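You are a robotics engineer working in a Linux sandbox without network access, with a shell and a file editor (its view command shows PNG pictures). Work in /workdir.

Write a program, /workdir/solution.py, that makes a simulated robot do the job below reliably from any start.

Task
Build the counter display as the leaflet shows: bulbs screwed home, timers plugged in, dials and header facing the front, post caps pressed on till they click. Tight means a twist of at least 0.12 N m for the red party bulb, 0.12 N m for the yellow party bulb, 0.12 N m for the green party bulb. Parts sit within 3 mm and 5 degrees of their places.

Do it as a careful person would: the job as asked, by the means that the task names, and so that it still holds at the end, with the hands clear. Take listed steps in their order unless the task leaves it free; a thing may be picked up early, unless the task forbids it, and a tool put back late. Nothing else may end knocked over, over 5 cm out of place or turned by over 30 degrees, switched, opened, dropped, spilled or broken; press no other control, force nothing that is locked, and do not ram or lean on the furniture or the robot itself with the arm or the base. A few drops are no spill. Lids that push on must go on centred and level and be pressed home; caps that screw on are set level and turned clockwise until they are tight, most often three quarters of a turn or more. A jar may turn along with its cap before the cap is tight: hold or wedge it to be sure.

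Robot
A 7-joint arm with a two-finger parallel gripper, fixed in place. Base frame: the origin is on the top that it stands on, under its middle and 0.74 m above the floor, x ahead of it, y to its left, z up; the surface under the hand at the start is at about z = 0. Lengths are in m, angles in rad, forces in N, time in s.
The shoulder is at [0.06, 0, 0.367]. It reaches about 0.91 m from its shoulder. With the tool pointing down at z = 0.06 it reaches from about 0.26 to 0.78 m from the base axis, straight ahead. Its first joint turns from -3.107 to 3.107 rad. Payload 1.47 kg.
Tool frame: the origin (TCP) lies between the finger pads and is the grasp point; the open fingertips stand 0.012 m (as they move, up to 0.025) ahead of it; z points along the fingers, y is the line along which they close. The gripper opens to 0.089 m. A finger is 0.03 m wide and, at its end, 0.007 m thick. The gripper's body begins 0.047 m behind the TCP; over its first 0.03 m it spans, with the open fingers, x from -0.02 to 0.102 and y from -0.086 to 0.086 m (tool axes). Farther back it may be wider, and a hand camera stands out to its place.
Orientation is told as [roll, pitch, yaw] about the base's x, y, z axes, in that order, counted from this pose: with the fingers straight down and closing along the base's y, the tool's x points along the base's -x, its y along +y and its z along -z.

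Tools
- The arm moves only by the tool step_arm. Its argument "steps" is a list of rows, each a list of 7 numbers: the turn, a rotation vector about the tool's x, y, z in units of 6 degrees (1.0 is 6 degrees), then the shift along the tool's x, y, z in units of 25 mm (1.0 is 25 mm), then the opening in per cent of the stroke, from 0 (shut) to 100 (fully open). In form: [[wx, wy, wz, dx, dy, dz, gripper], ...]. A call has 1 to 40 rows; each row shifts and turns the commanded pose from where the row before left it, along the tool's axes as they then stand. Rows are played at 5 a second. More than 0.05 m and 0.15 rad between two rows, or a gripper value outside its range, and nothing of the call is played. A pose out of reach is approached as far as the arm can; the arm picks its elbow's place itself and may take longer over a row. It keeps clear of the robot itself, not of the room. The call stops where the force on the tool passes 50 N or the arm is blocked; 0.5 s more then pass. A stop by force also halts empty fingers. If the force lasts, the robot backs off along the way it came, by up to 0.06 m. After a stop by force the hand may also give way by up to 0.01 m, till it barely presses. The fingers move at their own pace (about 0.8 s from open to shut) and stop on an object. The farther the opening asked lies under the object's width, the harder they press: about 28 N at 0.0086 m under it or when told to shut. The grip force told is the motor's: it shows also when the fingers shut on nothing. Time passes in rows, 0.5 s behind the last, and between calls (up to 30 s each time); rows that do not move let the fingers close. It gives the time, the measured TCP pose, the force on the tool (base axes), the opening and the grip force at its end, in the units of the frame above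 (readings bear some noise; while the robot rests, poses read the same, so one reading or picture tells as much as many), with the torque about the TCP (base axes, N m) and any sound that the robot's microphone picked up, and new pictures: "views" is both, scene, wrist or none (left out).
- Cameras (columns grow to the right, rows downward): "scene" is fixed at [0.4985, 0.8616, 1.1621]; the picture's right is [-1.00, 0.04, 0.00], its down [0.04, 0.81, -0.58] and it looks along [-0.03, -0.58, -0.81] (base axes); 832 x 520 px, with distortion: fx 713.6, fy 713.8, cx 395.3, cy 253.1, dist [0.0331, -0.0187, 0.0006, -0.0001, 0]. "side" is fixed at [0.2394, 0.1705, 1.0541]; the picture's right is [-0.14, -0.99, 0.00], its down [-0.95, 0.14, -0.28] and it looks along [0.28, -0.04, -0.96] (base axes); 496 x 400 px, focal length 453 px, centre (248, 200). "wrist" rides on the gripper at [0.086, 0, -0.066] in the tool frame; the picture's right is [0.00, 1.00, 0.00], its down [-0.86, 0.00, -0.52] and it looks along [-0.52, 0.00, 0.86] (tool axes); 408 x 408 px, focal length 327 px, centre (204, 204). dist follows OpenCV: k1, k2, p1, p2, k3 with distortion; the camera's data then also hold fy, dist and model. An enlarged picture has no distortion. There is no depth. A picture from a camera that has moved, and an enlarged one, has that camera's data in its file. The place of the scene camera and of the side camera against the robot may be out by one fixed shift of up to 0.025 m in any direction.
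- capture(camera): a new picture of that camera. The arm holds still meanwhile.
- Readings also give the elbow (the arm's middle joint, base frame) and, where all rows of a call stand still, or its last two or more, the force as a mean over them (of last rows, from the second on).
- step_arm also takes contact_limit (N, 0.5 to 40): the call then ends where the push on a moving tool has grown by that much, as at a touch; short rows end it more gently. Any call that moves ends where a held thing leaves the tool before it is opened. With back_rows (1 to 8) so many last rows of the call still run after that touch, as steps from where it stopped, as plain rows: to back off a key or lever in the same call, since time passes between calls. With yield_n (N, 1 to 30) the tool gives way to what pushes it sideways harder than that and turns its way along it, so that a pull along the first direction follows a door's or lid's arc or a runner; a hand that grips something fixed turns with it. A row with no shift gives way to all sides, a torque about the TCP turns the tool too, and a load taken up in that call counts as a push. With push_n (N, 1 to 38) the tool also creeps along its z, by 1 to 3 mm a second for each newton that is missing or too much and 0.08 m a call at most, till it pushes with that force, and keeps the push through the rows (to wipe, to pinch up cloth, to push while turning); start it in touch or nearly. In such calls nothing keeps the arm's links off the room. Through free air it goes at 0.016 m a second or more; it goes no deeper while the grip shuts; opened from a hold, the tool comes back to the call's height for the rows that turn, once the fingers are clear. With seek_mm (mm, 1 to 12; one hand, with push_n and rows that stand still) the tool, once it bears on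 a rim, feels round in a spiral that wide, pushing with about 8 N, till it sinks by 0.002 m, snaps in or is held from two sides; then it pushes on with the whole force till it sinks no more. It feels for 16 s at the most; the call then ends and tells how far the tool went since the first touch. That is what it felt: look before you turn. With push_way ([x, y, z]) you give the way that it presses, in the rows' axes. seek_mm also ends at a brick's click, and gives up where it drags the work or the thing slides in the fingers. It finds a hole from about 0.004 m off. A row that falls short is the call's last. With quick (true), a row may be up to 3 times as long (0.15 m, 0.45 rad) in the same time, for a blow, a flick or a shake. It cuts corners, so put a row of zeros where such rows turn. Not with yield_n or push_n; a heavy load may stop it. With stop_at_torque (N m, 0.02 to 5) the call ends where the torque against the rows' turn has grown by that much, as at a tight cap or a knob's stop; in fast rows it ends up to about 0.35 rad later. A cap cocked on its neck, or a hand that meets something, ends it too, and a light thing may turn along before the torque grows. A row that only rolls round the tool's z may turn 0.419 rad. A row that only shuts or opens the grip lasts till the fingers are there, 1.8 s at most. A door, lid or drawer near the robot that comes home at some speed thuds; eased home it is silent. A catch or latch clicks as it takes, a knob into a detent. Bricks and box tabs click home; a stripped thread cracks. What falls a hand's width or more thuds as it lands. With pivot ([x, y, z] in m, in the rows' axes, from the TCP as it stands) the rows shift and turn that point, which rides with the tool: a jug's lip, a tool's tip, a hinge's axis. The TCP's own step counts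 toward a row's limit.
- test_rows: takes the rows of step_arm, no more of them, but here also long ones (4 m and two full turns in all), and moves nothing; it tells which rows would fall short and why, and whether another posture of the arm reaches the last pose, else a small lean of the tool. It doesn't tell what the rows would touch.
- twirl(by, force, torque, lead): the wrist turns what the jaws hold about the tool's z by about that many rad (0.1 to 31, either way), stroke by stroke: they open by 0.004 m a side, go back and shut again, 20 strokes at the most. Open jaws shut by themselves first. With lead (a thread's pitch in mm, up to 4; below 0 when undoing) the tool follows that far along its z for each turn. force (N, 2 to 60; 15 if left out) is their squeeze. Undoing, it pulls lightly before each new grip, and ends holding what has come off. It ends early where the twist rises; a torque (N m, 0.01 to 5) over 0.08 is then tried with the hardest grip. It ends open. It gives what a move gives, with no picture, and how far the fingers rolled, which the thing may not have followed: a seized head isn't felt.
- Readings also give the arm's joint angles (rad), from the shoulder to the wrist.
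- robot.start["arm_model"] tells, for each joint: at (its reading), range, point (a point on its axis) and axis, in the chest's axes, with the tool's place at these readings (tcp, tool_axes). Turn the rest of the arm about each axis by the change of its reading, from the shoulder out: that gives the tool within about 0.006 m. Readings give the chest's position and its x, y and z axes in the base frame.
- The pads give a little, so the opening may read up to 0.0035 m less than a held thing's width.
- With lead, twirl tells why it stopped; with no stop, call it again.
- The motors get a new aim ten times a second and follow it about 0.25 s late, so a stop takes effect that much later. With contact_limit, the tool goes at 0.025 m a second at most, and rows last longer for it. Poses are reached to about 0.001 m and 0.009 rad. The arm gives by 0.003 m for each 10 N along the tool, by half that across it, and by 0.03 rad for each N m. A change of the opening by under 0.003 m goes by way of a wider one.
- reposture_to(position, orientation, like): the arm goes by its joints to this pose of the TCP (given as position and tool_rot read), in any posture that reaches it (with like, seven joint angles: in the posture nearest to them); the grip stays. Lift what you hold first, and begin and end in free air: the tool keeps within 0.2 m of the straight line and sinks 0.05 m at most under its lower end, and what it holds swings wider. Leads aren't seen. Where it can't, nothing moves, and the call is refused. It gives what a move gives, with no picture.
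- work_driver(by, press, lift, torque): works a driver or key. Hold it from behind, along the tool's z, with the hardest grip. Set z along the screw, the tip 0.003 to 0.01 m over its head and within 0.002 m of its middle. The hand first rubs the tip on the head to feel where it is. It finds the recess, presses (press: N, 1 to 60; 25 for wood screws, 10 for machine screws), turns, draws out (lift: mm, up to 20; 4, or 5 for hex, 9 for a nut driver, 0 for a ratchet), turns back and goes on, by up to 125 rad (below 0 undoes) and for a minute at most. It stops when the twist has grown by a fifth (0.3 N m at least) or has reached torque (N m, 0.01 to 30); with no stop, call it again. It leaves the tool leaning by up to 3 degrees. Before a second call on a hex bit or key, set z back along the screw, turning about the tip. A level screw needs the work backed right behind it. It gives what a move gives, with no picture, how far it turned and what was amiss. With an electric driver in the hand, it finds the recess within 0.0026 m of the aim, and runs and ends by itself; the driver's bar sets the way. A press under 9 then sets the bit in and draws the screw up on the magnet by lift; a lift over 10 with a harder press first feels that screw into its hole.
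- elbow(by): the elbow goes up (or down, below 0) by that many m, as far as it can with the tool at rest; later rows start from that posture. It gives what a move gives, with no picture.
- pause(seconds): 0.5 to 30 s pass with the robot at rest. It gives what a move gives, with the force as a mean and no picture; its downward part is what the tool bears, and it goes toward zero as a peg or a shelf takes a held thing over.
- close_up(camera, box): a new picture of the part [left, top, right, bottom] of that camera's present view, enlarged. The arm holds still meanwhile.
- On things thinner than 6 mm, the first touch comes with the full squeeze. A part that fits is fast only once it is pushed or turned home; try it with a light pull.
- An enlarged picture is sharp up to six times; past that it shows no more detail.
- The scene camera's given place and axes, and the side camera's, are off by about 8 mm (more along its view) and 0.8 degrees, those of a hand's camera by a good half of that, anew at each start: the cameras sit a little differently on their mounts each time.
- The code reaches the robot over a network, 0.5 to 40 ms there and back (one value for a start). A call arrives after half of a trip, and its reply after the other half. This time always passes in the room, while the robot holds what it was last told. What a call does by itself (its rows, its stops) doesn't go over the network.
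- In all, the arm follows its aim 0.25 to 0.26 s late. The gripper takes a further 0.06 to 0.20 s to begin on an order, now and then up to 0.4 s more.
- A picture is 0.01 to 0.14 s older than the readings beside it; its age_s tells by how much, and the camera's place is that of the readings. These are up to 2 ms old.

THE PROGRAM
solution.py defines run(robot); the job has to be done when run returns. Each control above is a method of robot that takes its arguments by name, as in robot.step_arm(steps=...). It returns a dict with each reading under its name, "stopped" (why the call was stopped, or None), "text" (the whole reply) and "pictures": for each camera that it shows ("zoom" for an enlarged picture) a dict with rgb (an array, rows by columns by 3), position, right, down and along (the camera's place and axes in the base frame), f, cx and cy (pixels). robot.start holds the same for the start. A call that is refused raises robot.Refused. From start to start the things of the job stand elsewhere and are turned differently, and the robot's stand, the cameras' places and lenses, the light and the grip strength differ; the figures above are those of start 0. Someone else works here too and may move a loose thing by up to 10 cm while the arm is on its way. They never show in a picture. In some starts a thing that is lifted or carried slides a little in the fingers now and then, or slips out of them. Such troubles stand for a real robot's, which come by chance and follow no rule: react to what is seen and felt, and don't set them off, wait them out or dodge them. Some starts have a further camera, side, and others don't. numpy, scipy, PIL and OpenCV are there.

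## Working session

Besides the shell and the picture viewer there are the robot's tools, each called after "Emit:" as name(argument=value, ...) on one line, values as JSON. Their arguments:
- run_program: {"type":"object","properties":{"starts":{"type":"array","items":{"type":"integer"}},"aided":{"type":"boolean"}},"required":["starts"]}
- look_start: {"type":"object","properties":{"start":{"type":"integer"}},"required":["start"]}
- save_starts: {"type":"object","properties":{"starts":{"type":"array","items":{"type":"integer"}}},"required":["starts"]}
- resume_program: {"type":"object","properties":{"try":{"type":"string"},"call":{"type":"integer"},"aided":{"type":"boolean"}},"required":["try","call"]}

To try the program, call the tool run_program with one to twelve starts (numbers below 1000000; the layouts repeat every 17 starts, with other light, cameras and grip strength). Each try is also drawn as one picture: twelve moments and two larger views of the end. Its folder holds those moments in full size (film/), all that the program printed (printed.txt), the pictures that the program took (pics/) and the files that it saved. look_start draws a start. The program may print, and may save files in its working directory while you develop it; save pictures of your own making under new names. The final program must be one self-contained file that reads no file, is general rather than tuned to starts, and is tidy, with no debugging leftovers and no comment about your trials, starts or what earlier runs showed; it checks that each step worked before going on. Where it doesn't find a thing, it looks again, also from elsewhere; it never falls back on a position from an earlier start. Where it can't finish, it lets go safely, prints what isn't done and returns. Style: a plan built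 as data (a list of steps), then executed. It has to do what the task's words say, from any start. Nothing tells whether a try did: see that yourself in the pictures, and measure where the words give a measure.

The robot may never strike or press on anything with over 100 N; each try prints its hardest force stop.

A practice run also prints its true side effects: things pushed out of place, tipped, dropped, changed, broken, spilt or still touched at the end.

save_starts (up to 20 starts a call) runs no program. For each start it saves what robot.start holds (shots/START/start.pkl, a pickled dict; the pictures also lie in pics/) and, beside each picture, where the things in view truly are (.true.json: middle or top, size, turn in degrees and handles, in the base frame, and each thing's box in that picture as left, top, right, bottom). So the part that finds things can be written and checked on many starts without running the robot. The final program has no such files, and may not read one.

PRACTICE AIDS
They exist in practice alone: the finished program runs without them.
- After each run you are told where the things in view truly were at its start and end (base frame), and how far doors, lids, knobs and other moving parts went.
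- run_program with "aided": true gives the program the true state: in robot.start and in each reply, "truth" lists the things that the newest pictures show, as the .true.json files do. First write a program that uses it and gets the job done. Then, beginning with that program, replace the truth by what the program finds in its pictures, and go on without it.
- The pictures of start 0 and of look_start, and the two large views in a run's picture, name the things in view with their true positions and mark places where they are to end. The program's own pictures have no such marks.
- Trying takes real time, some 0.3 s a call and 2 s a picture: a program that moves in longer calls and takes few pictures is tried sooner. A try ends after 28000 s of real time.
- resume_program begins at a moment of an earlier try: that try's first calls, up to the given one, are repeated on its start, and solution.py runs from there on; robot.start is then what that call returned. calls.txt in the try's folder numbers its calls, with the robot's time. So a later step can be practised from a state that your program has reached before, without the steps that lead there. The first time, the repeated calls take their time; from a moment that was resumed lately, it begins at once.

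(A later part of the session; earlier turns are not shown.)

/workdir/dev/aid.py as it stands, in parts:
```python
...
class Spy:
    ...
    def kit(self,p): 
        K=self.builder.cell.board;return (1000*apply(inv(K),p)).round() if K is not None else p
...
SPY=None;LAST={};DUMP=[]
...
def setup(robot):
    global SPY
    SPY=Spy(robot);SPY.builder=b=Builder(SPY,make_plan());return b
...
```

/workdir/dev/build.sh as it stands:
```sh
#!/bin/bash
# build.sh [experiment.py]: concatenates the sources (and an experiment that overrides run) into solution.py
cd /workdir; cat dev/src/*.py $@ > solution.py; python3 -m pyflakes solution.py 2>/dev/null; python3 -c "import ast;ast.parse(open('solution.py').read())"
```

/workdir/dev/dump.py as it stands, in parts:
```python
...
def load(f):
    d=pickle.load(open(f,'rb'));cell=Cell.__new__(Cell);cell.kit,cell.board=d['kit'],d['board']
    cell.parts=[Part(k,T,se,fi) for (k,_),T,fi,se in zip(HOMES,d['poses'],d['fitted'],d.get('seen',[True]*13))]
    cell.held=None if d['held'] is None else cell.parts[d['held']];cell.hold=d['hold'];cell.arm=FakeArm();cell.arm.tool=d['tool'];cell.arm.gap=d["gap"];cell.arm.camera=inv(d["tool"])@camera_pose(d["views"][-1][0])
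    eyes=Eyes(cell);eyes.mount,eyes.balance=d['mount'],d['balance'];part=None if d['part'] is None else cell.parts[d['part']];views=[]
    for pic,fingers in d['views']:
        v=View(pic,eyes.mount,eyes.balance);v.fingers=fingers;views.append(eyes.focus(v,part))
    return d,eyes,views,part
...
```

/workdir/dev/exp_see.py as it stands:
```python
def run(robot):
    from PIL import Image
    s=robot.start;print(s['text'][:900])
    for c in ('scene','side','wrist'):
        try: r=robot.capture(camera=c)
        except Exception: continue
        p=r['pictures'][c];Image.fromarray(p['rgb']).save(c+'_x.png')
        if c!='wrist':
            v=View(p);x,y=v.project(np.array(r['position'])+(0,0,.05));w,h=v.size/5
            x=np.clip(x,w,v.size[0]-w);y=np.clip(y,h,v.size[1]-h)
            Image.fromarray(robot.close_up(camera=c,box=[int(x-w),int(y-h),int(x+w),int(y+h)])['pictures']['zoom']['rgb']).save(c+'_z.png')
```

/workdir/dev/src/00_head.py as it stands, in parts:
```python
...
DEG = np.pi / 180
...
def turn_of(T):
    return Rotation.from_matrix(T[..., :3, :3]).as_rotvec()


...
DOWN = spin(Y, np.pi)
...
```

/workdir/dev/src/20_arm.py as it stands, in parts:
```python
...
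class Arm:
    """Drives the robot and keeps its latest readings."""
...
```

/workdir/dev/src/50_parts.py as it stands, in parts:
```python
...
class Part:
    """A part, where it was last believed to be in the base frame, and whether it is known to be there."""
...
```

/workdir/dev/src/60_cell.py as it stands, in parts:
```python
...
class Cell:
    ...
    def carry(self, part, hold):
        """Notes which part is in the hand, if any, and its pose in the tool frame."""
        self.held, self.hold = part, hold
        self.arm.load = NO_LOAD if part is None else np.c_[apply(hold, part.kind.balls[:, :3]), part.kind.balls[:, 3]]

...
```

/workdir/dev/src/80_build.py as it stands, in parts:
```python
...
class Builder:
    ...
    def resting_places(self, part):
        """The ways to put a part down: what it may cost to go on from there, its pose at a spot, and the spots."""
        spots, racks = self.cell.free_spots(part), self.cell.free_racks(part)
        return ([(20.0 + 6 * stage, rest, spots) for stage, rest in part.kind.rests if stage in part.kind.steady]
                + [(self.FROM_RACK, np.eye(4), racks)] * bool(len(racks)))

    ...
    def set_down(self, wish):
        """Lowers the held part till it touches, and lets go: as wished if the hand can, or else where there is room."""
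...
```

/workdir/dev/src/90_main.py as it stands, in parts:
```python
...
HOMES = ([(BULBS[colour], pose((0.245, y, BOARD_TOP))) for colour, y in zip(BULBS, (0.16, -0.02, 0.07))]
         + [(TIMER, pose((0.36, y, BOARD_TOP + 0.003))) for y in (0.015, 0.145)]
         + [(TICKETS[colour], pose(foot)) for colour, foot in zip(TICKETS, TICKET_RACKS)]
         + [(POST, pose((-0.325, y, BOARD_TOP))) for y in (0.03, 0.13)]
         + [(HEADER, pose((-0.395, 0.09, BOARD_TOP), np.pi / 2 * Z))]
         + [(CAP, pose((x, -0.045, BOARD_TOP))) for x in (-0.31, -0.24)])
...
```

```bash
cd /workdir; python3 - <<'E'
import pickle,base64
d=pickle.load(open('runs/046_start172/d0049_hold0.pkl','rb'))
s={k:d[k] for k in ('mount','balance','kit','board','poses','fitted','seen','held','hold')}
open('dev/exp_see.py','w').write('''import base64
ST=pickle.loads(base64.b64decode(%r))
def run(robot):
    b=setup(robot);cell=b.cell;arm=b.arm;print(robot.start['text'][:500]);print(arm.chain.low,arm.chain.high)
    cell.kit,cell.board=ST['kit'],ST['board'];b.eyes.mount,b.eyes.balance=ST['mount'],ST['balance']
    cell.parts=[Part(k,T,se,fi) for (k,_),T,fi,se in zip(HOMES,ST['poses'],ST['fitted'],ST['seen'])]
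    part=cell.parts[0];arm.opening=0;cell.carry(part,ST['hold']);b.grip=[g for g in part.kind.grips if g.width<.02][0];arm.width=b.grip.width
    print('tcp kit',SPY.kit(arm.tool[:3,3]))
    _g=Arm.glide
    def glide(self,*goals,**k):
        print('GLIDE from',SPY.kit(self.tool[:3,3]),(self.q*100).round())
        for g in goals: print('   ',SPY.kit(g[:3,3]),(turn_of(g@DOWN)/DEG).round())
        _g(self,*goals,**k)
    Arm.glide=glide
    rest=[r for r in b.resting_places(part)][0]
    T=[s@rest[1] for s in rest[2]]
    T=[t for t in T if norm(SPY.kit(t[:3,3])[:2]-(-167,113))<8];print(len(T))
    try: b.set_down(T[0])
    except Trouble as e: print(e)
'''%base64.b64encode(pickle.dumps(s)).decode())
E
bash dev/build.sh dev/aid.py dev/exp_see.py
```

```text
(no output)
```

Emit:
resume_program(try="046_start172", call=45, aided=true)

```text
start 172: the program ran to its end; ended at 102 s after 8 calls; force stops 0; side effects: none; picture: runs/049_start172/film.png
truly, at the start (base frame, m): grooved post middle [0.286, 0.445, 0.098], turned -90.0 degrees; grooved post middle [0.386, 0.445, 0.098], turned -90.0 degrees; header board middle [0.346, 0.515, 0.074], turned 0.0 degrees; red price ticket middle [0.371, 0.365, 0.027], turned -90.0 degrees; yellow price ticket middle [0.441, 0.365, 0.027], turned -90.0 degrees; green price ticket middle [0.301, 0.365, 0.027], turned -90.0 degrees; post cap middle [0.211, 0.43, 0.018], turned -90.0 degrees; post cap middle [0.206, 0.375, 0.018], turned 6.0 degrees; red party bulb middle [0.425, -0.144, 0.048], turned -33.0 degrees; yellow party bulb middle [0.236, -0.125, 0.048], turned -90.0 degrees; green party bulb middle [0.326, -0.125, 0.048], turned -90.0 degrees; dial timer middle [0.271, -0.24,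 0.04], turned -90.0 degrees; dial timer middle [0.395, -0.255, 0.04], turned -45.0 degrees; display leaflet middle [0.596, 0.12, 0.133], turned -90.0 degrees; display kit board middle [0.326, 0.12, 0.019], turned -90.0 degrees; blue tape gun middle [0.332, -0.416, 0.029], turned 2.0 degrees
truly, at the end (base frame, m): grooved post middle [0.286, 0.445, 0.098], turned -90.0 degrees; grooved post middle [0.386, 0.445, 0.098], turned -90.0 degrees; header board middle [0.346, 0.515, 0.074], turned 0.0 degrees; red price ticket middle [0.371, 0.365, 0.027], turned -90.0 degrees; yellow price ticket middle [0.441, 0.365, 0.027], turned -90.0 degrees; green price ticket middle [0.301, 0.365, 0.027], turned -90.0 degrees; post cap middle [0.211, 0.43, 0.018], turned -90.0 degrees; post cap middle [0.206, 0.375, 0.018], turned 6.0 degrees; red party bulb middle [0.404, 0.271, 0.026], turned 64.0 degrees; yellow party bulb middle [0.236, -0.125, 0.048], turned -90.0 degrees; green party bulb middle [0.326, -0.125, 0.048], turned -90.0 degrees; dial timer middle [0.271, -0.24, 0.04], turned -90.0 degrees; dial timer middle [0.396, -0.256, 0.04], turned -47.0 degrees; display kit board middle [0.326, 0.12, 0.019], turned -90.0 degrees; display plinth middle [0.256, 0.12, 0.04], turned -90.0 degrees; display leaflet middle [0.596, 0.12, 0.133], turned -90.0 degrees
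time: 87.5
position: [0.4164, -0.1685, 0.0803]
tool_rot: [0.002, 0.005, -2.379]
force: [-0.2, 1.2, -1.5]
ft_torque: [0.03, -0.01, 0.02]
finger_gap: 0.0135
grasp_force: 27.9
joint angles: [-0.445, 0.312, 0.002, 2.522, 0.01, 0.304, -1.215]
elbow: [0.1831, -0.0583, 0.6283]
joints allow a turn about the tool's z of: [5.061, -2.618]
chest position: [0.0002, -0.0002, 0.3668]
chest axes: [[1.0, 0.0, 0.0], [0.0, 1.0, 0.0], [0.0, 0.0, 1.0]]
[-3.1 -2.  -3.1 -0.1 -3.1 -1.7 -3.1] [3.1 2.1 3.1 3.2 3.1 3.1 3.1]
tcp kit [289. 161.  80.]
1
GLIDE from [289. 161.  80.] [ -44.   31.    0.  252.    1.   30. -122.]
    [289. 161. 130.] [   0.    0. -136.]
GLIDE from [289. 161. 131.] [ -44.   15.    0.  253.    1.   46. -121.]
    [277. 168. 131.] [   0.   -0. -133.]
    [240. 185. 131.] [   0.   -0. -123.]
    [200. 197. 131.] [   0.   -0. -113.]
    [159. 206. 131.] [   0.   -0. -103.]
    [118. 211. 131.] [  0.  -0. -93.]
    [ 75. 211. 131.] [  0.  -0. -83.]
    [ 33. 206. 131.] [  0.  -0. -72.]
    [ -9. 197. 131.] [  0.  -0. -62.]
    [-50. 184. 131.] [  0.   0. -52.]
    [-90. 167. 131.] [  0.   0. -42.]
    [-128.  145.  131.] [  0.   0. -32.]
    [-164.  119.  131.] [  0.  -0. -22.]
GLIDE from [-163.  120.  131.] [  11.   28.   60.  241.  -31.   52. -179.]
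    [-164.  119.   81.] [ -0.  -0. -22.]
 hold 4 foot shift [0. 0. 0.] turn [0. 0. 0.] err [ 3.6 -3.2 -0.1] yaw - tilt 73.0/72 sup 0.60 n 15
  touch 6 foot [-167.2  112.9   14.4] goal [-166.8  113.3    4.7] F [0.4 0.1 0.4] M [-2. -1.  1.] 
GLIDE from [-164.  119.   41.] [  29.   55.   36.  235.  -60.   33. -157.]
    [-164.  119.   96.] [  0.   0. -22.]
```

```bash
cd /workdir; cat dev/src/40_kit.py; cat dev/src/50_parts.py
```

```text
# ---------------------------------------------------------------- the plinth and the kit board, in the kit frame

BOARD_TOP, PLINTH_TOP = 0.009, 0.035
LAMPS = [np.array((x, 0.005, 0.0635)) for x in (-0.072, 0, 0.072)]
OUTLETS = [np.array((x, -0.022, 0.057)) for x in (-0.148, 0.148)]
SLOTS = [np.array((x, -0.066, 0.0442)) for x in (-0.072, 0, 0.072)]
SLEEVES = [np.array((x, 0.066, 0.070)) for x in (-0.12, 0.12)]
TICKET_RACKS = [(-0.245, y, BOARD_TOP) for y in (0.115, 0.185, 0.045)]


def standing(top, half_x, half_y, foot=0.0):
    return block((top[0], top[1], (top[2] + foot) / 2), (half_x, half_y, (top[2] - foot) / 2))


FITTINGS = ([standing(top, 0.013, 0.013) for top in LAMPS] + [standing(top, 0.03, 0.03) for top in OUTLETS]
            + [standing(top, 0.0286, 0.0051) for top in SLOTS] + [standing(top, 0.0123, 0.0123) for top in SLEEVES])
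PLINTH = FITTINGS + [standing((0, 0, PLINTH_TOP), 0.18, 0.085, BOARD_TOP)]
TERRACES = [standing(top, 0.03, 0.03) for top in OUTLETS] + PLINTH[-1:]
BOARD = ([standing((0, 0.07, BOARD_TOP), 0.43, 0.165)]
         + [standing((0.245, y, 0.031), 0.013, 0.013) for y in (-0.02, 0.07, 0.16)]
         + [standing((0.36, y + dy, 0.031), 0.024, 0.004) for y in (0.015, 0.145) for dy in (-0.03, 0.03)]
         + [standing((-0.325, y, 0.031), 0.013, 0.013) for y in (0.03, 0.13)]
         + [standing((x, y, 0.017), 0.015, 0.005) for x, y, _ in TICKET_RACKS]
         + [standing((-0.395, y, 0.029), 0.006, 0.015) for y in (0.02, 0.16)])
# Too low to be in the way: the roses round the lamp holders, and the board's label.
ROSES = [standing((*top[:2], 0.040), 0.021, 0.021) for top in LAMPS]
LABEL = [standing((0.366, -0.082, BOARD_TOP), 0.055, 0.008)]
# The leaflet, the wall, and room for whatever lies on the bench beyond the board's ends.
BACKDROP = [(pose((0, 0.335, 0.125), -32 * DEG * X), np.array((0.215, 0.012, 0.17)), 0.0),
            block((0, 0.63, 0.5), (2, 0.2, 0.6)), standing((0.67, 0.07, 0.06), 0.2, 0.2),
            standing((-0.68, 0.07, 0.08), 0.2, 0.2)]

PLINTH_RIMS = np.vstack(
    [frame(top, 0.03, 0.03, BRIGHT, 8) for top in OUTLETS]
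    + [frame(top, 0.0286, 0.0051, BRIGHT, 5, 0.25) for top in SLOTS]
    + [frame(top, 0.0123, 0.0123, BRIGHT, 5, 0.25) for top in SLEEVES]
    + [ring(top, 0.015, BRIGHT, 24) for top in LAMPS]
    + [ring((*top[:2], 0.040), 0.022, BRIGHT, 20) for top in LAMPS]
    + [frame((0, 0, PLINTH_TOP - 0.0005), 0.18, 0.085, -BRIGHT, 10, 0.05)])
PLINTH_HOLES = np.vstack([ring(top, 0.00745, -BRIGHT, 16) for top in LAMPS]
                         + [ring(top + x * X, 0.0029, -BRIGHT, 10) for top in OUTLETS for x in (-0.0095, 0.0095)])


def plinth_outline(eye):
    shape = np.vstack([skyline(PLINTH_RIMS, eye), PLINTH_HOLES])
    return shape[~screened(eye, shape[:, :3] + 0.001 * Z, FITTINGS)]


WHITE_SPOTS = np.array([top + (x, y, 0) for top in OUTLETS for x in (-0.02, 0.02) for y in (-0.02, 0, 0.02)]
                       + [top + (x, 0, -0.008) for top in LAMPS for x in (-0.01, 0.01)]
                       + [top - 0.012 * Z for top in SLEEVES for _ in range(2)])
BLUE_SPOTS = np.array([(x, y, PLINTH_TOP) for x, y in itertools.chain(
    itertools.product((-0.09, -0.045, 0, 0.045, 0.09), (-0.042, 0.05, 0.074)),
    itertools.product((-0.166, 0.166), (-0.072, 0.04, 0.072)))])
BOARD_SPOTS = np.array([(x, y, 0.02) for x, y in itertools.chain(
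    itertools.product((-0.15, -0.075, 0, 0.075, 0.15), (-0.11, 0.11)),
    itertools.product((-0.205, 0.205), (-0.06, 0, 0.06)))])


def plinth_guesses(view, count=4):
    """The likeliest poses of the kit, judged by the plinth's blue top and white fittings."""
    rgb = cv2.GaussianBlur(view.rgb, (0, 0), max(1.0, 0.003 * view.focal[0] / view.pose[2, 3]))
    blue = ramp((rgb[..., 2] - rgb[..., :2].max(-1)) / (rgb[..., 2] + 10), 0.06, 0.2)
    light = np.log(rgb.min(-1) + 5)
    white = ramp(light, *np.percentile(light, (35, 97)))
    span = np.arange(-0.9, 0.9, 0.008)
    places = np.stack(np.meshgrid(span, span, [0.0]), -1).reshape(-1, 3)
    around = np.array([(x, y, PLINTH_TOP) for x in (-0.05, 0, 0.05) for y in (-0.05, 0, 0.05)])
    blueness = view.look_up(blue, places[:, None] + around).mean(1)
    places = places[np.argsort(-blueness)[:min(1500, max(1, (blueness > 0.25).sum()))]]
    angles, scores = np.arange(0, 360, 4) * DEG, []
    for angle in angles:
        def mean(image, spots):
            return view.look_up(image, places[:, None] + apply(spin(Z, angle), spots)).mean(1)
        scores.append(mean(blue - 0.5 * white, BLUE_SPOTS) + mean(white - blue, WHITE_SPOTS) - mean(blue, BOARD_SPOTS))
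    scores, guesses = np.array(scores), []
    for _ in range(count):
        i, j = np.unravel_index(scores.argmax(), scores.shape)
        guesses.append(pose(places[j], angles[i] * Z))
        scores[np.ix_(np.abs(wrap(angles - angles[i])) < 0.3, norm(places - places[j], axis=1) < 0.04)] = -9
    return guesses


def find_plinth(view):
    """The kit's pose as one view shows it, or None."""
    fits = [fit_pose([view], plinth_outline, guess, (0.02, 0.02, 0.01), (0.01, 0.01, 0.1),
                     (0.007, 0.005, 0.003, 0.002, 0.001), slide=0.012) for guess in plinth_guesses(view)]
    found, result = max(fits, key=lambda pair: pair[1].count)
    if result.support < 0.35 or result.count < 80:
        return None
    level = view.on_level(view.project(apply(found, 0.05 * Z)), 0.05)
    return pose((*level[:2], 0), azimuth(found[:, 0]) * Z)


def calibrate(views, kit, mount, kit_spread, mount_spread, slide):
    """Refines the kit's pose and a camera's mount together, from pictures of the plinth."""
    terms = [(view, plinth_outline, lambda values, given=view.given:
              inv(given @ mount @ nudge(values[6:])) @ kit @ nudge(values)) for view in views]
    result = fit(terms, np.r_[kit_spread, mount_spread], (0.004, 0.003, 0.002, 0.001, 0.0006, 0.0006), slide)
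    return kit @ nudge(result.values), mount @ nudge(result.values[6:]), result


def white_balance(view, kit):
    """Gains that turn the outlets' tops a neutral white."""
    spots = apply(kit, WHITE_SPOTS[:12])
    white = np.median(view.colours(view.project(spots[view.sees(spots)])), axis=0)
    return white.mean() / white


# ---------------------------------------------------------------- the parts

@dataclass(frozen=True)
class Colour:
    """A hue with its tolerance, in degrees, and a mix of channels that sets it off from grey and from wood."""
    hue: float
    leeway: float
    mix: tuple

    def paint(self, rgb):
        hue, saturation, value = np.moveaxis(cv2.cvtColor(rgb, cv2.COLOR_RGB2HSV), -1, 0)
        miss = np.abs((hue - self.hue + 180) % 360 - 180)
        return ramp(miss, self.leeway, self.leeway / 2) * ramp(saturation, 0.3, 0.5) * ramp(value, 12, 25)


RED, ORANGE = Colour(357, 14, (1, -1.4, 0.4)), Colour(18, 11, (1, -1.4, 0.4))
YELLOW, GREEN = Colour(48, 12, (-0.3, 1, -0.7)), Colour(138, 40, (-1.3, 1.5, -0.2))
BLUE = Colour(205, 16, (-1, 0, 1))


def fringe(sight):
    """How much smaller a patch of colour shows from afar."""
    return 0.0036 * max(norm(sight) - 0.15, 0)


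@dataclass
class Grip:
    """The tool's pose in the part's frame, the width between the pads, and the opening to come with.

    tip: the angle by which the closing fingers tip the part over its x axis.
    rolls: how far the part may roll from one pad towards the other.
    corners: the lower corners, left or right, with which the part may go into its seat first; 0 is level.
    """
    tool: np.ndarray
    width: float
    opening: float
    cost: float
    tip: float = 0.0
    rolls: tuple = (0,)
    corners: tuple = (0,)

    @property
    def is_flat(self):
        return self.width < 0.01

    def on(self, T):
        return T @ spin(X, self.tip) @ self.tool


def turns(count):
    return [spin(Z, 2 * np.pi * i / count) for i in range(count)]


def nearest(T, choices, other):
    """A pose, with that one of some turns which leaves it least turned against another pose."""
    return min((T @ turn for turn in choices), key=lambda turned: apart(turned, other)[1])


def both_ways(*degrees):
    return np.unique(np.outer((-DEG, DEG), degrees))


FACES = both_ways(90)


def pinches(at, sides, width, opening, leans, depths, cost=0.0, axes=np.eye(4), **details):
    """Grips with the camera to one of the `sides` and the fingertips one of the `depths` past a point."""
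    return [Grip(pose(at) @ axes @ hand_pose((0, 0, 0), side, lean) @ pose((depth - tip_reach(width)) * Z),
                 width, opening, cost + 0.5 * rank, **details)
            for side in sides for lean in leans for rank, depth in enumerate(depths)]


def nips(at, sides, width, slopes, cost, face):
    """Grips on the edges of a thin part, from either face, that a lower corner of the fingertips barely passes.

    `face` has its z square to the part; the slopes are those of the hand over that face, in degrees.
    """
    grips = []
    for flip, side, slope, (rank, depth) in itertools.product((0, np.pi), sides, slopes, enumerate((0.006, 0.0012))):
        lean = (90 - slope) * DEG
        corner = (0.015 * np.sign(-lean), 0, tip_reach(width))
        tool = pose(at) @ face @ spin(Y, flip) @ hand_pose(-depth * Z, side, lean) @ pose(np.negative(corner))
        grips.append(Grip(tool, width, width + 0.008, cost + rank))
    return grips


def lying_pinches(at, swivels, width, depths, **details):
    """Grips from above across the axis of a round part that lies on the level or with its foot propped up."""
    return sum((pinches(at, np.add.outer(FACES, swivels).ravel(), width, width + 0.011, both_ways(0, 18, 33), depths, 3,
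                        spin(X, -tilt * DEG), **details) for tilt in (73, 95, 117)), [])


class Kind:
    """What the parts of one kind share.  Each has its origin in the middle of its foot.

    anchor: the middle of its bulk.
    blocks, balls: the part as an obstacle and as a load.
    alike: the turns that leave it the same; twins: those that leave it looking the same.
    lookalike: the turns that leave only its silhouette the same.
    doubts: the turns that are tried at each look, since one picture tells them apart.
    misfits: the turns, right or wrong, that are looked for in its seat.
    tumbles: the turns, in degrees, that bring it into its ways of lying, grouped by how far these are from upright.
    steady: the groups of tumbles in which it may be laid down; racks: where it may be stood up on the board.
    blur: how coarsely its place is searched for.
    play: how far it may rise, tilt about its own x and y, and turn, where it stands.
    wobble: how far it may tilt and turn in its seat if it is not home.
    sway: how far it may swing between the pads.
    makeshifts: other turns in which it goes into its seat, with their costs.
    outlook: how far above its seat the hand stops to look.
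    probe, touch: how far it goes into its seat at first, and with at most what force; bite: from where on it is in.
    depth, push: how far the hand takes it in, and with what force; sunk: how far it is in when it is home.
    sights: the sides, in its own frame, from which it is looked at in its seat, one choice of them after another.
    top, press: where and how hard the fingertips press it home.
    """
    alike = twins = lookalike = doubts = misfits = turns(1)
    steady, racks, makeshifts = (), [], []
    blur = 0.008
    wobble, sway = (0.04, 0.04, 0.03), 24 * DEG
    outlook, probe, bite = 0.025, 0.007, 0.004
    touch, push, press = 4, 5, 12
    sights = (np.arange(24) * 15 * DEG, FACES + 0.7, FACES - 0.7)
    clicks = False

    def __init__(self, colour=None):
        self.colour = colour
        self.rests = [(stage, self.resting(turn)) for stage, group in enumerate(self.tumbles) for turn in group]

    @property
    def sunk(self):
        return self.depth

    @property
    def fall(self):
        """How far it goes into its seat by its own weight."""
        return 0.002 if self.clicks else self.depth

    def resting(self, turn):
        """Its pose, turned like this, on a level surface and with its anchor over the origin."""
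        T = pose(turn=np.multiply(turn, DEG)) @ pose(-self.anchor)
        return raised(T, top_of(moved(DOWN @ T, self.blocks)))

    def bedded(self, T, level, leeway=1):
        """The way of resting on the level that T comes near to, or else T."""
        anchor = apply(T, self.anchor)
        rests = [rest @ turn for _, rest in self.rests for turn in self.alike]
        rest = min(rests, key=lambda rest: tilt_of(T @ inv(rest)))
        height, twist = level + apply(rest, self.anchor)[2], T @ inv(rest)
        if tilt_of(twist) < 0.14 * leeway and abs(anchor[2] - height) < 0.006 * leeway:
            return pose((*anchor[:2], level), azimuth(twist[:, 0]) * Z) @ rest
        return T

    def nearest(self, T, other):
        """Of the poses in which the part is the same as at T, the one that is least turned against the other pose."""
        return nearest(T, self.alike, other)

    def faces_right(self, view, T):
        return True

    def righted(self, T):
        """The pose to which the closing fingers bring it."""
        return T

    def entering(self, corner, inset, height):
        """Its pose as it comes to its seat, in the frame of the seat's mouth."""
        return pose(height * Z)


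class Card(Kind):
    """A flat part, which the hand camera sees edge on when it is held."""
    tumbles = [[(0, 0, 0)], [(90, 0, 0), (-90, 0, 0)]]

    def righted(self, T):
        """In its holder it may lean by 3 degrees either way, and it jams there if it is tipped any farther."""
        return pose(T[:3, 3], azimuth(T[:, 0]) * Z) if tilt_of(T) < 0.1 else T


class Bulb(Kind):
    anchor, RADIUS, SEAM, SLIGHT = 0.0563 * Z, 0.0222, 0.0426, both_ways(0, 4, 8, 12)
    blocks = [block(anchor, (0, 0, 0), RADIUS), block((0, 0, 0.02), (0, 0, 0.013), 0.007)]
    balls = np.array([(*anchor, RADIUS), (0, 0, 0.007, 0.007), (0, 0, 0.024, 0.01)])
    alike = turns(12)
    tumbles = [[(0, 0, 0)], [(73, 0, 0)]]
    play, wobble = (1e-4, 0.04, 0.04, 1e-6), (0.003, 0.003, 1e-6)
    depth, sunk = 0.0115, 0.0202
    steady = (1,)
    grips = (pinches(anchor, [0], 0.045, 0.060, np.arange(-45, 16, 15) * DEG, (0.020, 0.014, 0.009), rolls=SLIGHT)
             + lying_pinches(anchor, both_ways(0, 16, 30), 0.045, (0.012, 0.007), rolls=SLIGHT)
             + lying_pinches(0.006 * Z, both_ways(0, 8), 0.014, (0.004, 0.001)))

    def outline(self, eye):
        globe = ball_outline(self.anchor, self.RADIUS - fringe(eye - self.anchor), eye, self.colour.mix, 48)
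        seam = near_side(ring(self.SEAM * Z, 0.018, self.colour.mix, 30), eye)
        ends = near_side(np.vstack([ring(0.0224 * Z, 0.008, BRIGHT, 24),
                                    ring(0.0035 * Z, 0.0065, BRIGHT, 24, either=1)]), eye)
        seam[:, 6:9] = ends[:, 6:9] = -Z
        stem = np.vstack([cone_outline((0.004, 0.0069), (0.0195, 0.0069), eye, BRIGHT, 8, either=1),
                          cone_outline((0.023, 0.0083), (0.029, 0.0102), eye, BRIGHT, 4, either=1),
                          cone_outline((0.029, 0.0102), (self.SEAM, 0.018), eye, BRIGHT, 4, either=1), ends])
        aside = norm(np.cross(unit(stem[:, :3] - eye), self.anchor - eye), axis=1)
        return np.vstack([globe[globe[:, 2] > self.SEAM],
                          seam[(seam[:, :3] - self.anchor) @ unit(eye - self.anchor) > 0.006],
                          stem[(aside > self.RADIUS + 0.001) | (eye[2] < self.anchor[2])]])


class Timer(Kind):
    anchor, top, DIAL, FACE = 0.035 * Z, 0.0555 * Z, np.array((0, -0.018, 0.0555)), 0.0512
    HALF = np.array((0.0259, 0.0439, 0.0163))
    blocks = [block(anchor, HALF - 0.005, 0.005), block(DIAL - 0.004 * Z, (0.018, 0.018, 0), 0.004),
              block(0.011 * Z, (0.0095, 0, 0.0085), 0.0025)]
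    balls = np.array(grid((-0.009, 0.009), (-0.027, -0.009, 0.009, 0.027), (0.037,), 0.018)
                     + grid((-0.0095, 0.0095), (0,), (0.003, 0.011), 0.003))
    tumbles = [[(0, 0, 0), (23, 0, 0), (-23, 0, 0)], [(90, 0, 0), (-90, 0, 0)], [(0, 49, 0), (0, -49, 0)],
               [(0, 90, 0), (0, -90, 0), (180, 0, 0)]]
    lookalike = turns(1) + [pose(0.035 * Z, np.pi * axis) @ pose(-0.035 * Z) for axis in (X, Y, Z)]
    doubts = misfits = turns(2)
    play = (0.003, 0.2, 0.2, 0.2)
    blur = 0.018
    depth, touch, push, press = 0.019, 10, 20, 38
    clicks, steady = True, (0, 1, 3)
    grips = (sum((pinches((0, y, 0.035), both_ways(90), 0.052, 0.066, np.arange(-180, 180, 15) * DEG, (0.011, 0.005, 0),
                          20 * abs(y)) for y in (0, -0.012, 0.012, -0.024, 0.024)), [])
             + sum((pinches((0, y, 0.035), both_ways(90), 0.056, 0.072, both_ways(0, 15, 35), (0.016, 0.011),
                            12 * abs(roll), spin(Y, roll), rolls=both_ways(0, 12, 24))
                    for roll in both_ways(12, 24, 42, 60, 120, 138, 162)
                    for y in ((0,) if abs(roll) < 0.5 else (-0.026, 0.026))), [])
             + pinches((0, 0.024, 0.035), (0, np.pi), 0.0326, 0.050, both_ways(0, 15, 30, 45, 60, 75, 90),
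                       (0.004, -0.002), axes=spin(X, -np.pi / 2))
             + pinches((0, -0.018, 0.0372), (0, np.pi), 0.0368, 0.054, both_ways(0, 20, 40, 60, 80), (0.004, -0.002), 2,
                       spin(X, np.pi / 2)))

    def outline(self, eye):
        rim = ring(self.DIAL, 0.022, -BRIGHT, 40)
        details = [skyline(rim, eye) if eye[2] > self.DIAL[2] else near_side(rim, eye)]
        if eye[2] > self.DIAL[2]:
            details += [near_side(ring((*self.DIAL[:2], self.FACE), 0.022, -BRIGHT, 40), eye)]
            details += [ring((x, 0.023, self.FACE), 0.0025, -BRIGHT, 8) for x in (-0.0096, 0.0096)]
        details += [placed(pose(at), cone_outline((0.002, 0.0023), (0.018, 0.0023), eye - at, BRIGHT, 5, either=1))
                    for at in (-0.0095 * X, 0.0095 * X)]
        details = np.vstack(details)
        return np.vstack([box_outline(self.anchor, self.HALF, eye, BRIGHT, 0.007, 0.006, either=1),
                          details[~screened(eye, details[:, :3], [block(self.anchor, self.HALF - 0.001)])]])


class Ticket(Card):
    """Pinched flat, it goes into its slot with one lower corner first.

    HALF: half its length; SLOPE: how it is tilted at first; HOOK: how far its corner then reaches into the slot.
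    SLACK: how far past its place it goes before the slot's end is felt.
    """
    HALF, SLOPE, HOOK, SLACK = 0.025, 14 * DEG, 0.004, 0.0007
    anchor, top = 0.018 * Z, 0.036 * Z
    blocks = [block(anchor, (HALF, 0.0015, 0.018))]
    balls = np.array(grid(np.linspace(-0.022, 0.022, 7), (0,), (0.003, 0.018, 0.033), 0.003))
    twins, lookalike = turns(2), turns(1) + [pose(top, np.pi * Y)]
    steady, makeshifts = (1,), [(twins[1], 8)] + [(spin(X, lean), 3) for lean in both_ways(3)]
    racks = [pose(foot) @ turn for foot, turn in itertools.product(TICKET_RACKS, twins)]
    blur = 0.014
    play, wobble = (1e-4, 0.04, 1e-4, 0.04), (0.08, 0.08, 0.01)
    outlook, bite, depth = 0.09, 0.003, 0.0092
    sights = (FACES + 0.8, FACES - 0.8, FACES)
    grips = (pinches(0.027 * Z, (0, np.pi), 0.003, 0.014, both_ways(0, 12, 24, 32), (0.010, 0.006, 0.003),
                     corners=(-1, 1))
             + pinches(0.027 * Z, both_ways(90), 0.050, 0.060, both_ways(0, 9, 14, 17, 25), (0.010, 0.006, 0.003), 2)
             + nips(0.021 * Z, both_ways(90), 0.050, (25, 30, 37, 45, 60, 75, 90), 4, spin(X, np.pi / 2))
             + sum((nips((x, 0, 0.018), (0, np.pi), 0.036, (70, 90, 110), 5 + 60 * abs(x), spin(X, np.pi / 2))
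                    for x in (0, -0.015, 0.015, -0.029, 0.029)), [])
             + sum((nips(z * Z, both_ways(90), 0.050, (90,), 7, spin(X, np.pi / 2))
                    for z in (-0.004, 0.008, 0.04)), []))

    def entering(self, corner, inset, height, slope=1.0):
        tip = corner * self.HALF * X
        return pose(tip + (-corner * inset, 0, height), corner * slope * self.SLOPE * Y) @ pose(-tip)

    def outline(self, eye):
        shape = box_outline(self.anchor, (0.0247, 0.0015, 0.0178), eye, self.colour.mix, 0.003)
        facing = unit(eye - self.anchor)[1]
        if abs(facing) < 0.25:
            return shape
        field = frame((0, 0, 0), 0.02005, 0.0078, np.negative(self.colour.mix), 8, 0.2)
        return np.vstack([shape[(shape[:, 1] * facing > 0) | (abs(facing) < 0.8)],
                          placed(pose((0, 0.0015 * np.sign(facing), 0.0174), np.pi / 2 * X), field)])

    def faces_right(self, view, T):
        """Whether the lettering is above the price field.  Only a ticket that lies down can be the wrong way up."""
        bands = [apply(T, np.array(grid((-0.001, 0.001), (0,), (z - 0.001, z, z + 0.001), 0))[:, None, :3]
                       + np.linspace(-0.009, 0.009, 19)[:, None] * X) for z in (0.0305, 0.0045)]
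        upper, lower = (np.abs(np.diff(view.colours(view.project(band))[..., 2])).mean() for band in bands)
        return tilt_of(T) < 0.3 or abs(unit(view.pose[:3, 3] - T[:3, 3]) @ T[:3, 1]) < 0.4 or upper > lower


class Post(Kind):
    LENGTH = 0.177
    anchor, top = LENGTH / 2 * Z, LENGTH * Z
    blocks = [block(anchor, (0.008, 0.008, LENGTH / 2))]
    balls = np.array(grid((0,), (0,), np.linspace(0.009, LENGTH - 0.009, 12), 0.01))
    lookalike, misfits = [*turns(4), *pose(top, np.pi * Y) @ turns(4)], turns(4)
    tumbles = [[(0, 0, 0)], [(90, 0, 0), (-90, 0, 0), (0, 90, 0), (0, -90, 0)]]
    steady, makeshifts = (0, 1), [(turn, 8) for turn in lookalike[1:4]]
    blur = 0.025
    play, wobble = (1e-4, 0.006, 0.006, 0.03), (0.003, 0.003, 0.03)
    probe, bite, depth = 0.018, 0.01, 0.035
    sights = (both_ways(0, 25, 50), np.array([2.1]), np.array([-2.1]))
    grips = (pinches(top - 0.015 * Z, QUARTERS, 0.016, 0.036, both_ways(0, 12, 24), (0.022,))
             + pinches(top - 0.03 * Z, QUARTERS, 0.016, 0.036, both_ways(35, 45, 60), (0, -0.003, -0.006, -0.009), 1)
             + sum((pinches((0.0885 + z) * Z, QUARTERS, 0.016, 0.028, both_ways(65, 90, 115), (0.005, 0.001),
                            1 + 30 * abs(z)) for z in np.linspace(-0.08, 0.08, 7)), []))

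    def outline(self, eye):
        top, held = self.top, norm(eye - self.top) < 0.11
        shape = [box_outline(self.anchor, (0.008, 0.008, self.LENGTH / 2), eye, BRIGHT, 0.006, either=1),
                 line(top - 0.008 * (X + Y), top - 0.008 * (X - Y), -X, BRIGHT, 6, either=1),
                 line(top - 0.004 * Y, top + 0.004 * Y, X, BRIGHT, 6, either=held)]
        for side in (-Y, Y):
            shape += [line(top + 0.008 * (side - X), top + 0.008 * (side + X), side, BRIGHT, 6, either=1),
                      line(top + 0.0048 * side, top + 0.0048 * side + 0.008 * X, -side, BRIGHT, 4, 0.2, held)]
            if eye[0] > 0.02:
                lip = 0.008 * X + 0.002 * side
                shape.append(line(lip + 0.038 * Z, lip + 0.173 * Z, side, -BRIGHT, 14, 0.01))
        seam = frame(0.035 * Z, 0.008, 0.008, BRIGHT, 4, 0.2)
        seam = seam[seam[:, 6:9] @ unit(eye - 0.035 * Z) > 0.3]
        shape.append(edges(seam[:, :3], seam[:, 3:6], -Z, BRIGHT, 1))
        return np.vstack(shape)


class Header(Card):
    HALF, HEIGHT = 0.119, 0.130
    anchor, top = HEIGHT / 2 * Z, HEIGHT * Z
    blocks = [block(anchor, (HALF, 0.0015, HEIGHT / 2))]
    balls = np.array(grid(np.linspace(-0.114, 0.114, 13), (0,), np.linspace(0.005, 0.125, 6), 0.005))
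    lookalike = misfits = turns(2)
    doubts = [spin(X, lean * DEG) @ turn for turn in turns(2) for lean in (0, -3, 3)]
    blur = 0.04
    play, wobble = (1e-4, 0.03, 1e-4, 0.02), (0.003, 0.08, 0.01)
    outlook, probe, bite, depth, push = 0.035, 0.015, 0.09, 0.142, 8
    sights = (FACES, FACES + 0.7, FACES - 0.7)
    grips = sum((pinches((x, 0, 0.122), (0, np.pi), 0.003, 0.040, both_ways(0, 15, 30, 42), (0.0245,),
                         20 * abs(x) + cost, tip=tip)
                 for x in (0, -0.02, 0.02, -0.04, 0.04)
                 for degrees, cost in ((0, 0), (1.3, 0.4), (2.4, 1.1), (3, 4)) for tip in both_ways(degrees)), [])

    def outline(self, eye):
        printed = eye[1] < -0.02
        sides = box_outline(self.anchor, (self.HALF, 0.0015, self.HEIGHT / 2), eye,
                            self.colour.mix if printed else BRIGHT, 0.008, either=not printed)
        top = [line((-self.HALF, y, self.HEIGHT), (self.HALF, y, self.HEIGHT), np.sign(y) * Y, BRIGHT, 20, 0.02, 1)
               for y in (-0.0015, 0.0015)]
        return np.vstack([sides[sides[:, 2] < self.HEIGHT - 0.001], *top])

    def faces_right(self, view, T):
        """Whether the face in view is blue just where the printed one should be."""
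        side = apply(inv(T), view.pose[:3, 3])[1]
        spots = apply(T, self.balls[self.balls[:, 2] > 0.04, :3])
        spots = spots[view.sees(spots)]
        if abs(side) < 0.04 or len(spots) < 10:
            return True
        return (view.look_up(self.colour.paint(view.rgb), spots).mean() > 0.25) == (side < 0)


class Cap(Kind):
    anchor, top = 0.009 * Z, 0.018 * Z
    blocks = [block(anchor, (0.0115, 0.0115, 0.009))]
    balls = np.array(grid((-0.004, 0.004), (-0.004, 0.004), (0.009,), 0.009))
    alike = turns(4)
    lookalike = doubts = turns(1) + [pose(top, np.pi * Y)]
    tumbles = [[(0, 0, 0)], [(90, 0, 0)], [(180, 0, 0)]]
    play, wobble = (1e-4, 1e-4, 1e-4, 0.2), (0.008, 0.008, 0.03)
    sway = 1 * DEG
    depth, touch, push, press = 0.009, 6, 12, 20
    clicks, steady = True, (0, 1, 2)
    grips = sum((pinches(0.009 * Z, [0], 0.023, opening, np.arange(-165, 166, 15) * DEG, (0.005, 0.001, -0.003, -0.007),
                         cost, tip=tip * DEG)
                 for opening, tip, cost in ((0.040, 0, 0), (0.031, 0, 1), (0.034, -7, 4), (0.034, 7, 4))), [])

    def outline(self, eye):
        if norm(eye - self.anchor) < 0.138:
            skirt = box_outline(0.0045 * Z, (0.0113, 0.0113, 0.0043), eye, self.colour.mix, 0.0025)
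            head = box_outline(0.0135 * Z, (0.0109, 0.0109, 0.0045), eye, BRIGHT, 0.0025, 0.0012, either=1)
            shape = np.vstack([skirt[skirt[:, 2] < 0.0085], head[(head[:, 2] > 0.011) | (eye[2] > 0.02)]])
        else:
            half = np.subtract((0.0113, 0.0113, 0.0092), fringe(eye - self.anchor))
            shape = box_outline(self.anchor, half, eye, self.colour.mix, 0.0025, 0.0012)
        if unit(eye - self.anchor)[2] > -0.6 or norm(eye - self.anchor) > 0.26:
            return shape
        inside = np.vstack([frame(z * Z, 0.0083, 0.0083, BRIGHT, 6) for z in (0.003, 0.009)])
        inside[:, 12] = 1
        for z, opening in ((0, 0.0100), (0.003, 0.0084)):
            passing = inside[:, :2] + (eye[:2] - inside[:, :2]) * (inside[:, 2:3] - z) / (inside[:, 2:3] - eye[2])
            inside = inside[np.abs(passing).max(1) < opening]
        return np.vstack([shape, inside])


@dataclass(eq=False)
class Part:
    """A part, where it was last believed to be in the base frame, and whether it is known to be there."""
    kind: Kind
    pose: np.ndarray
    seen: bool = True
    fitted: bool = False

    @property
    def place(self):
        return apply(self.pose, self.kind.anchor)
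```

```bash
cd /workdir; bash dev/build.sh; wc solution.py; cp -r dev/src dev/bak/src_050
```

```text
  2431  15109 122873 solution.py
```

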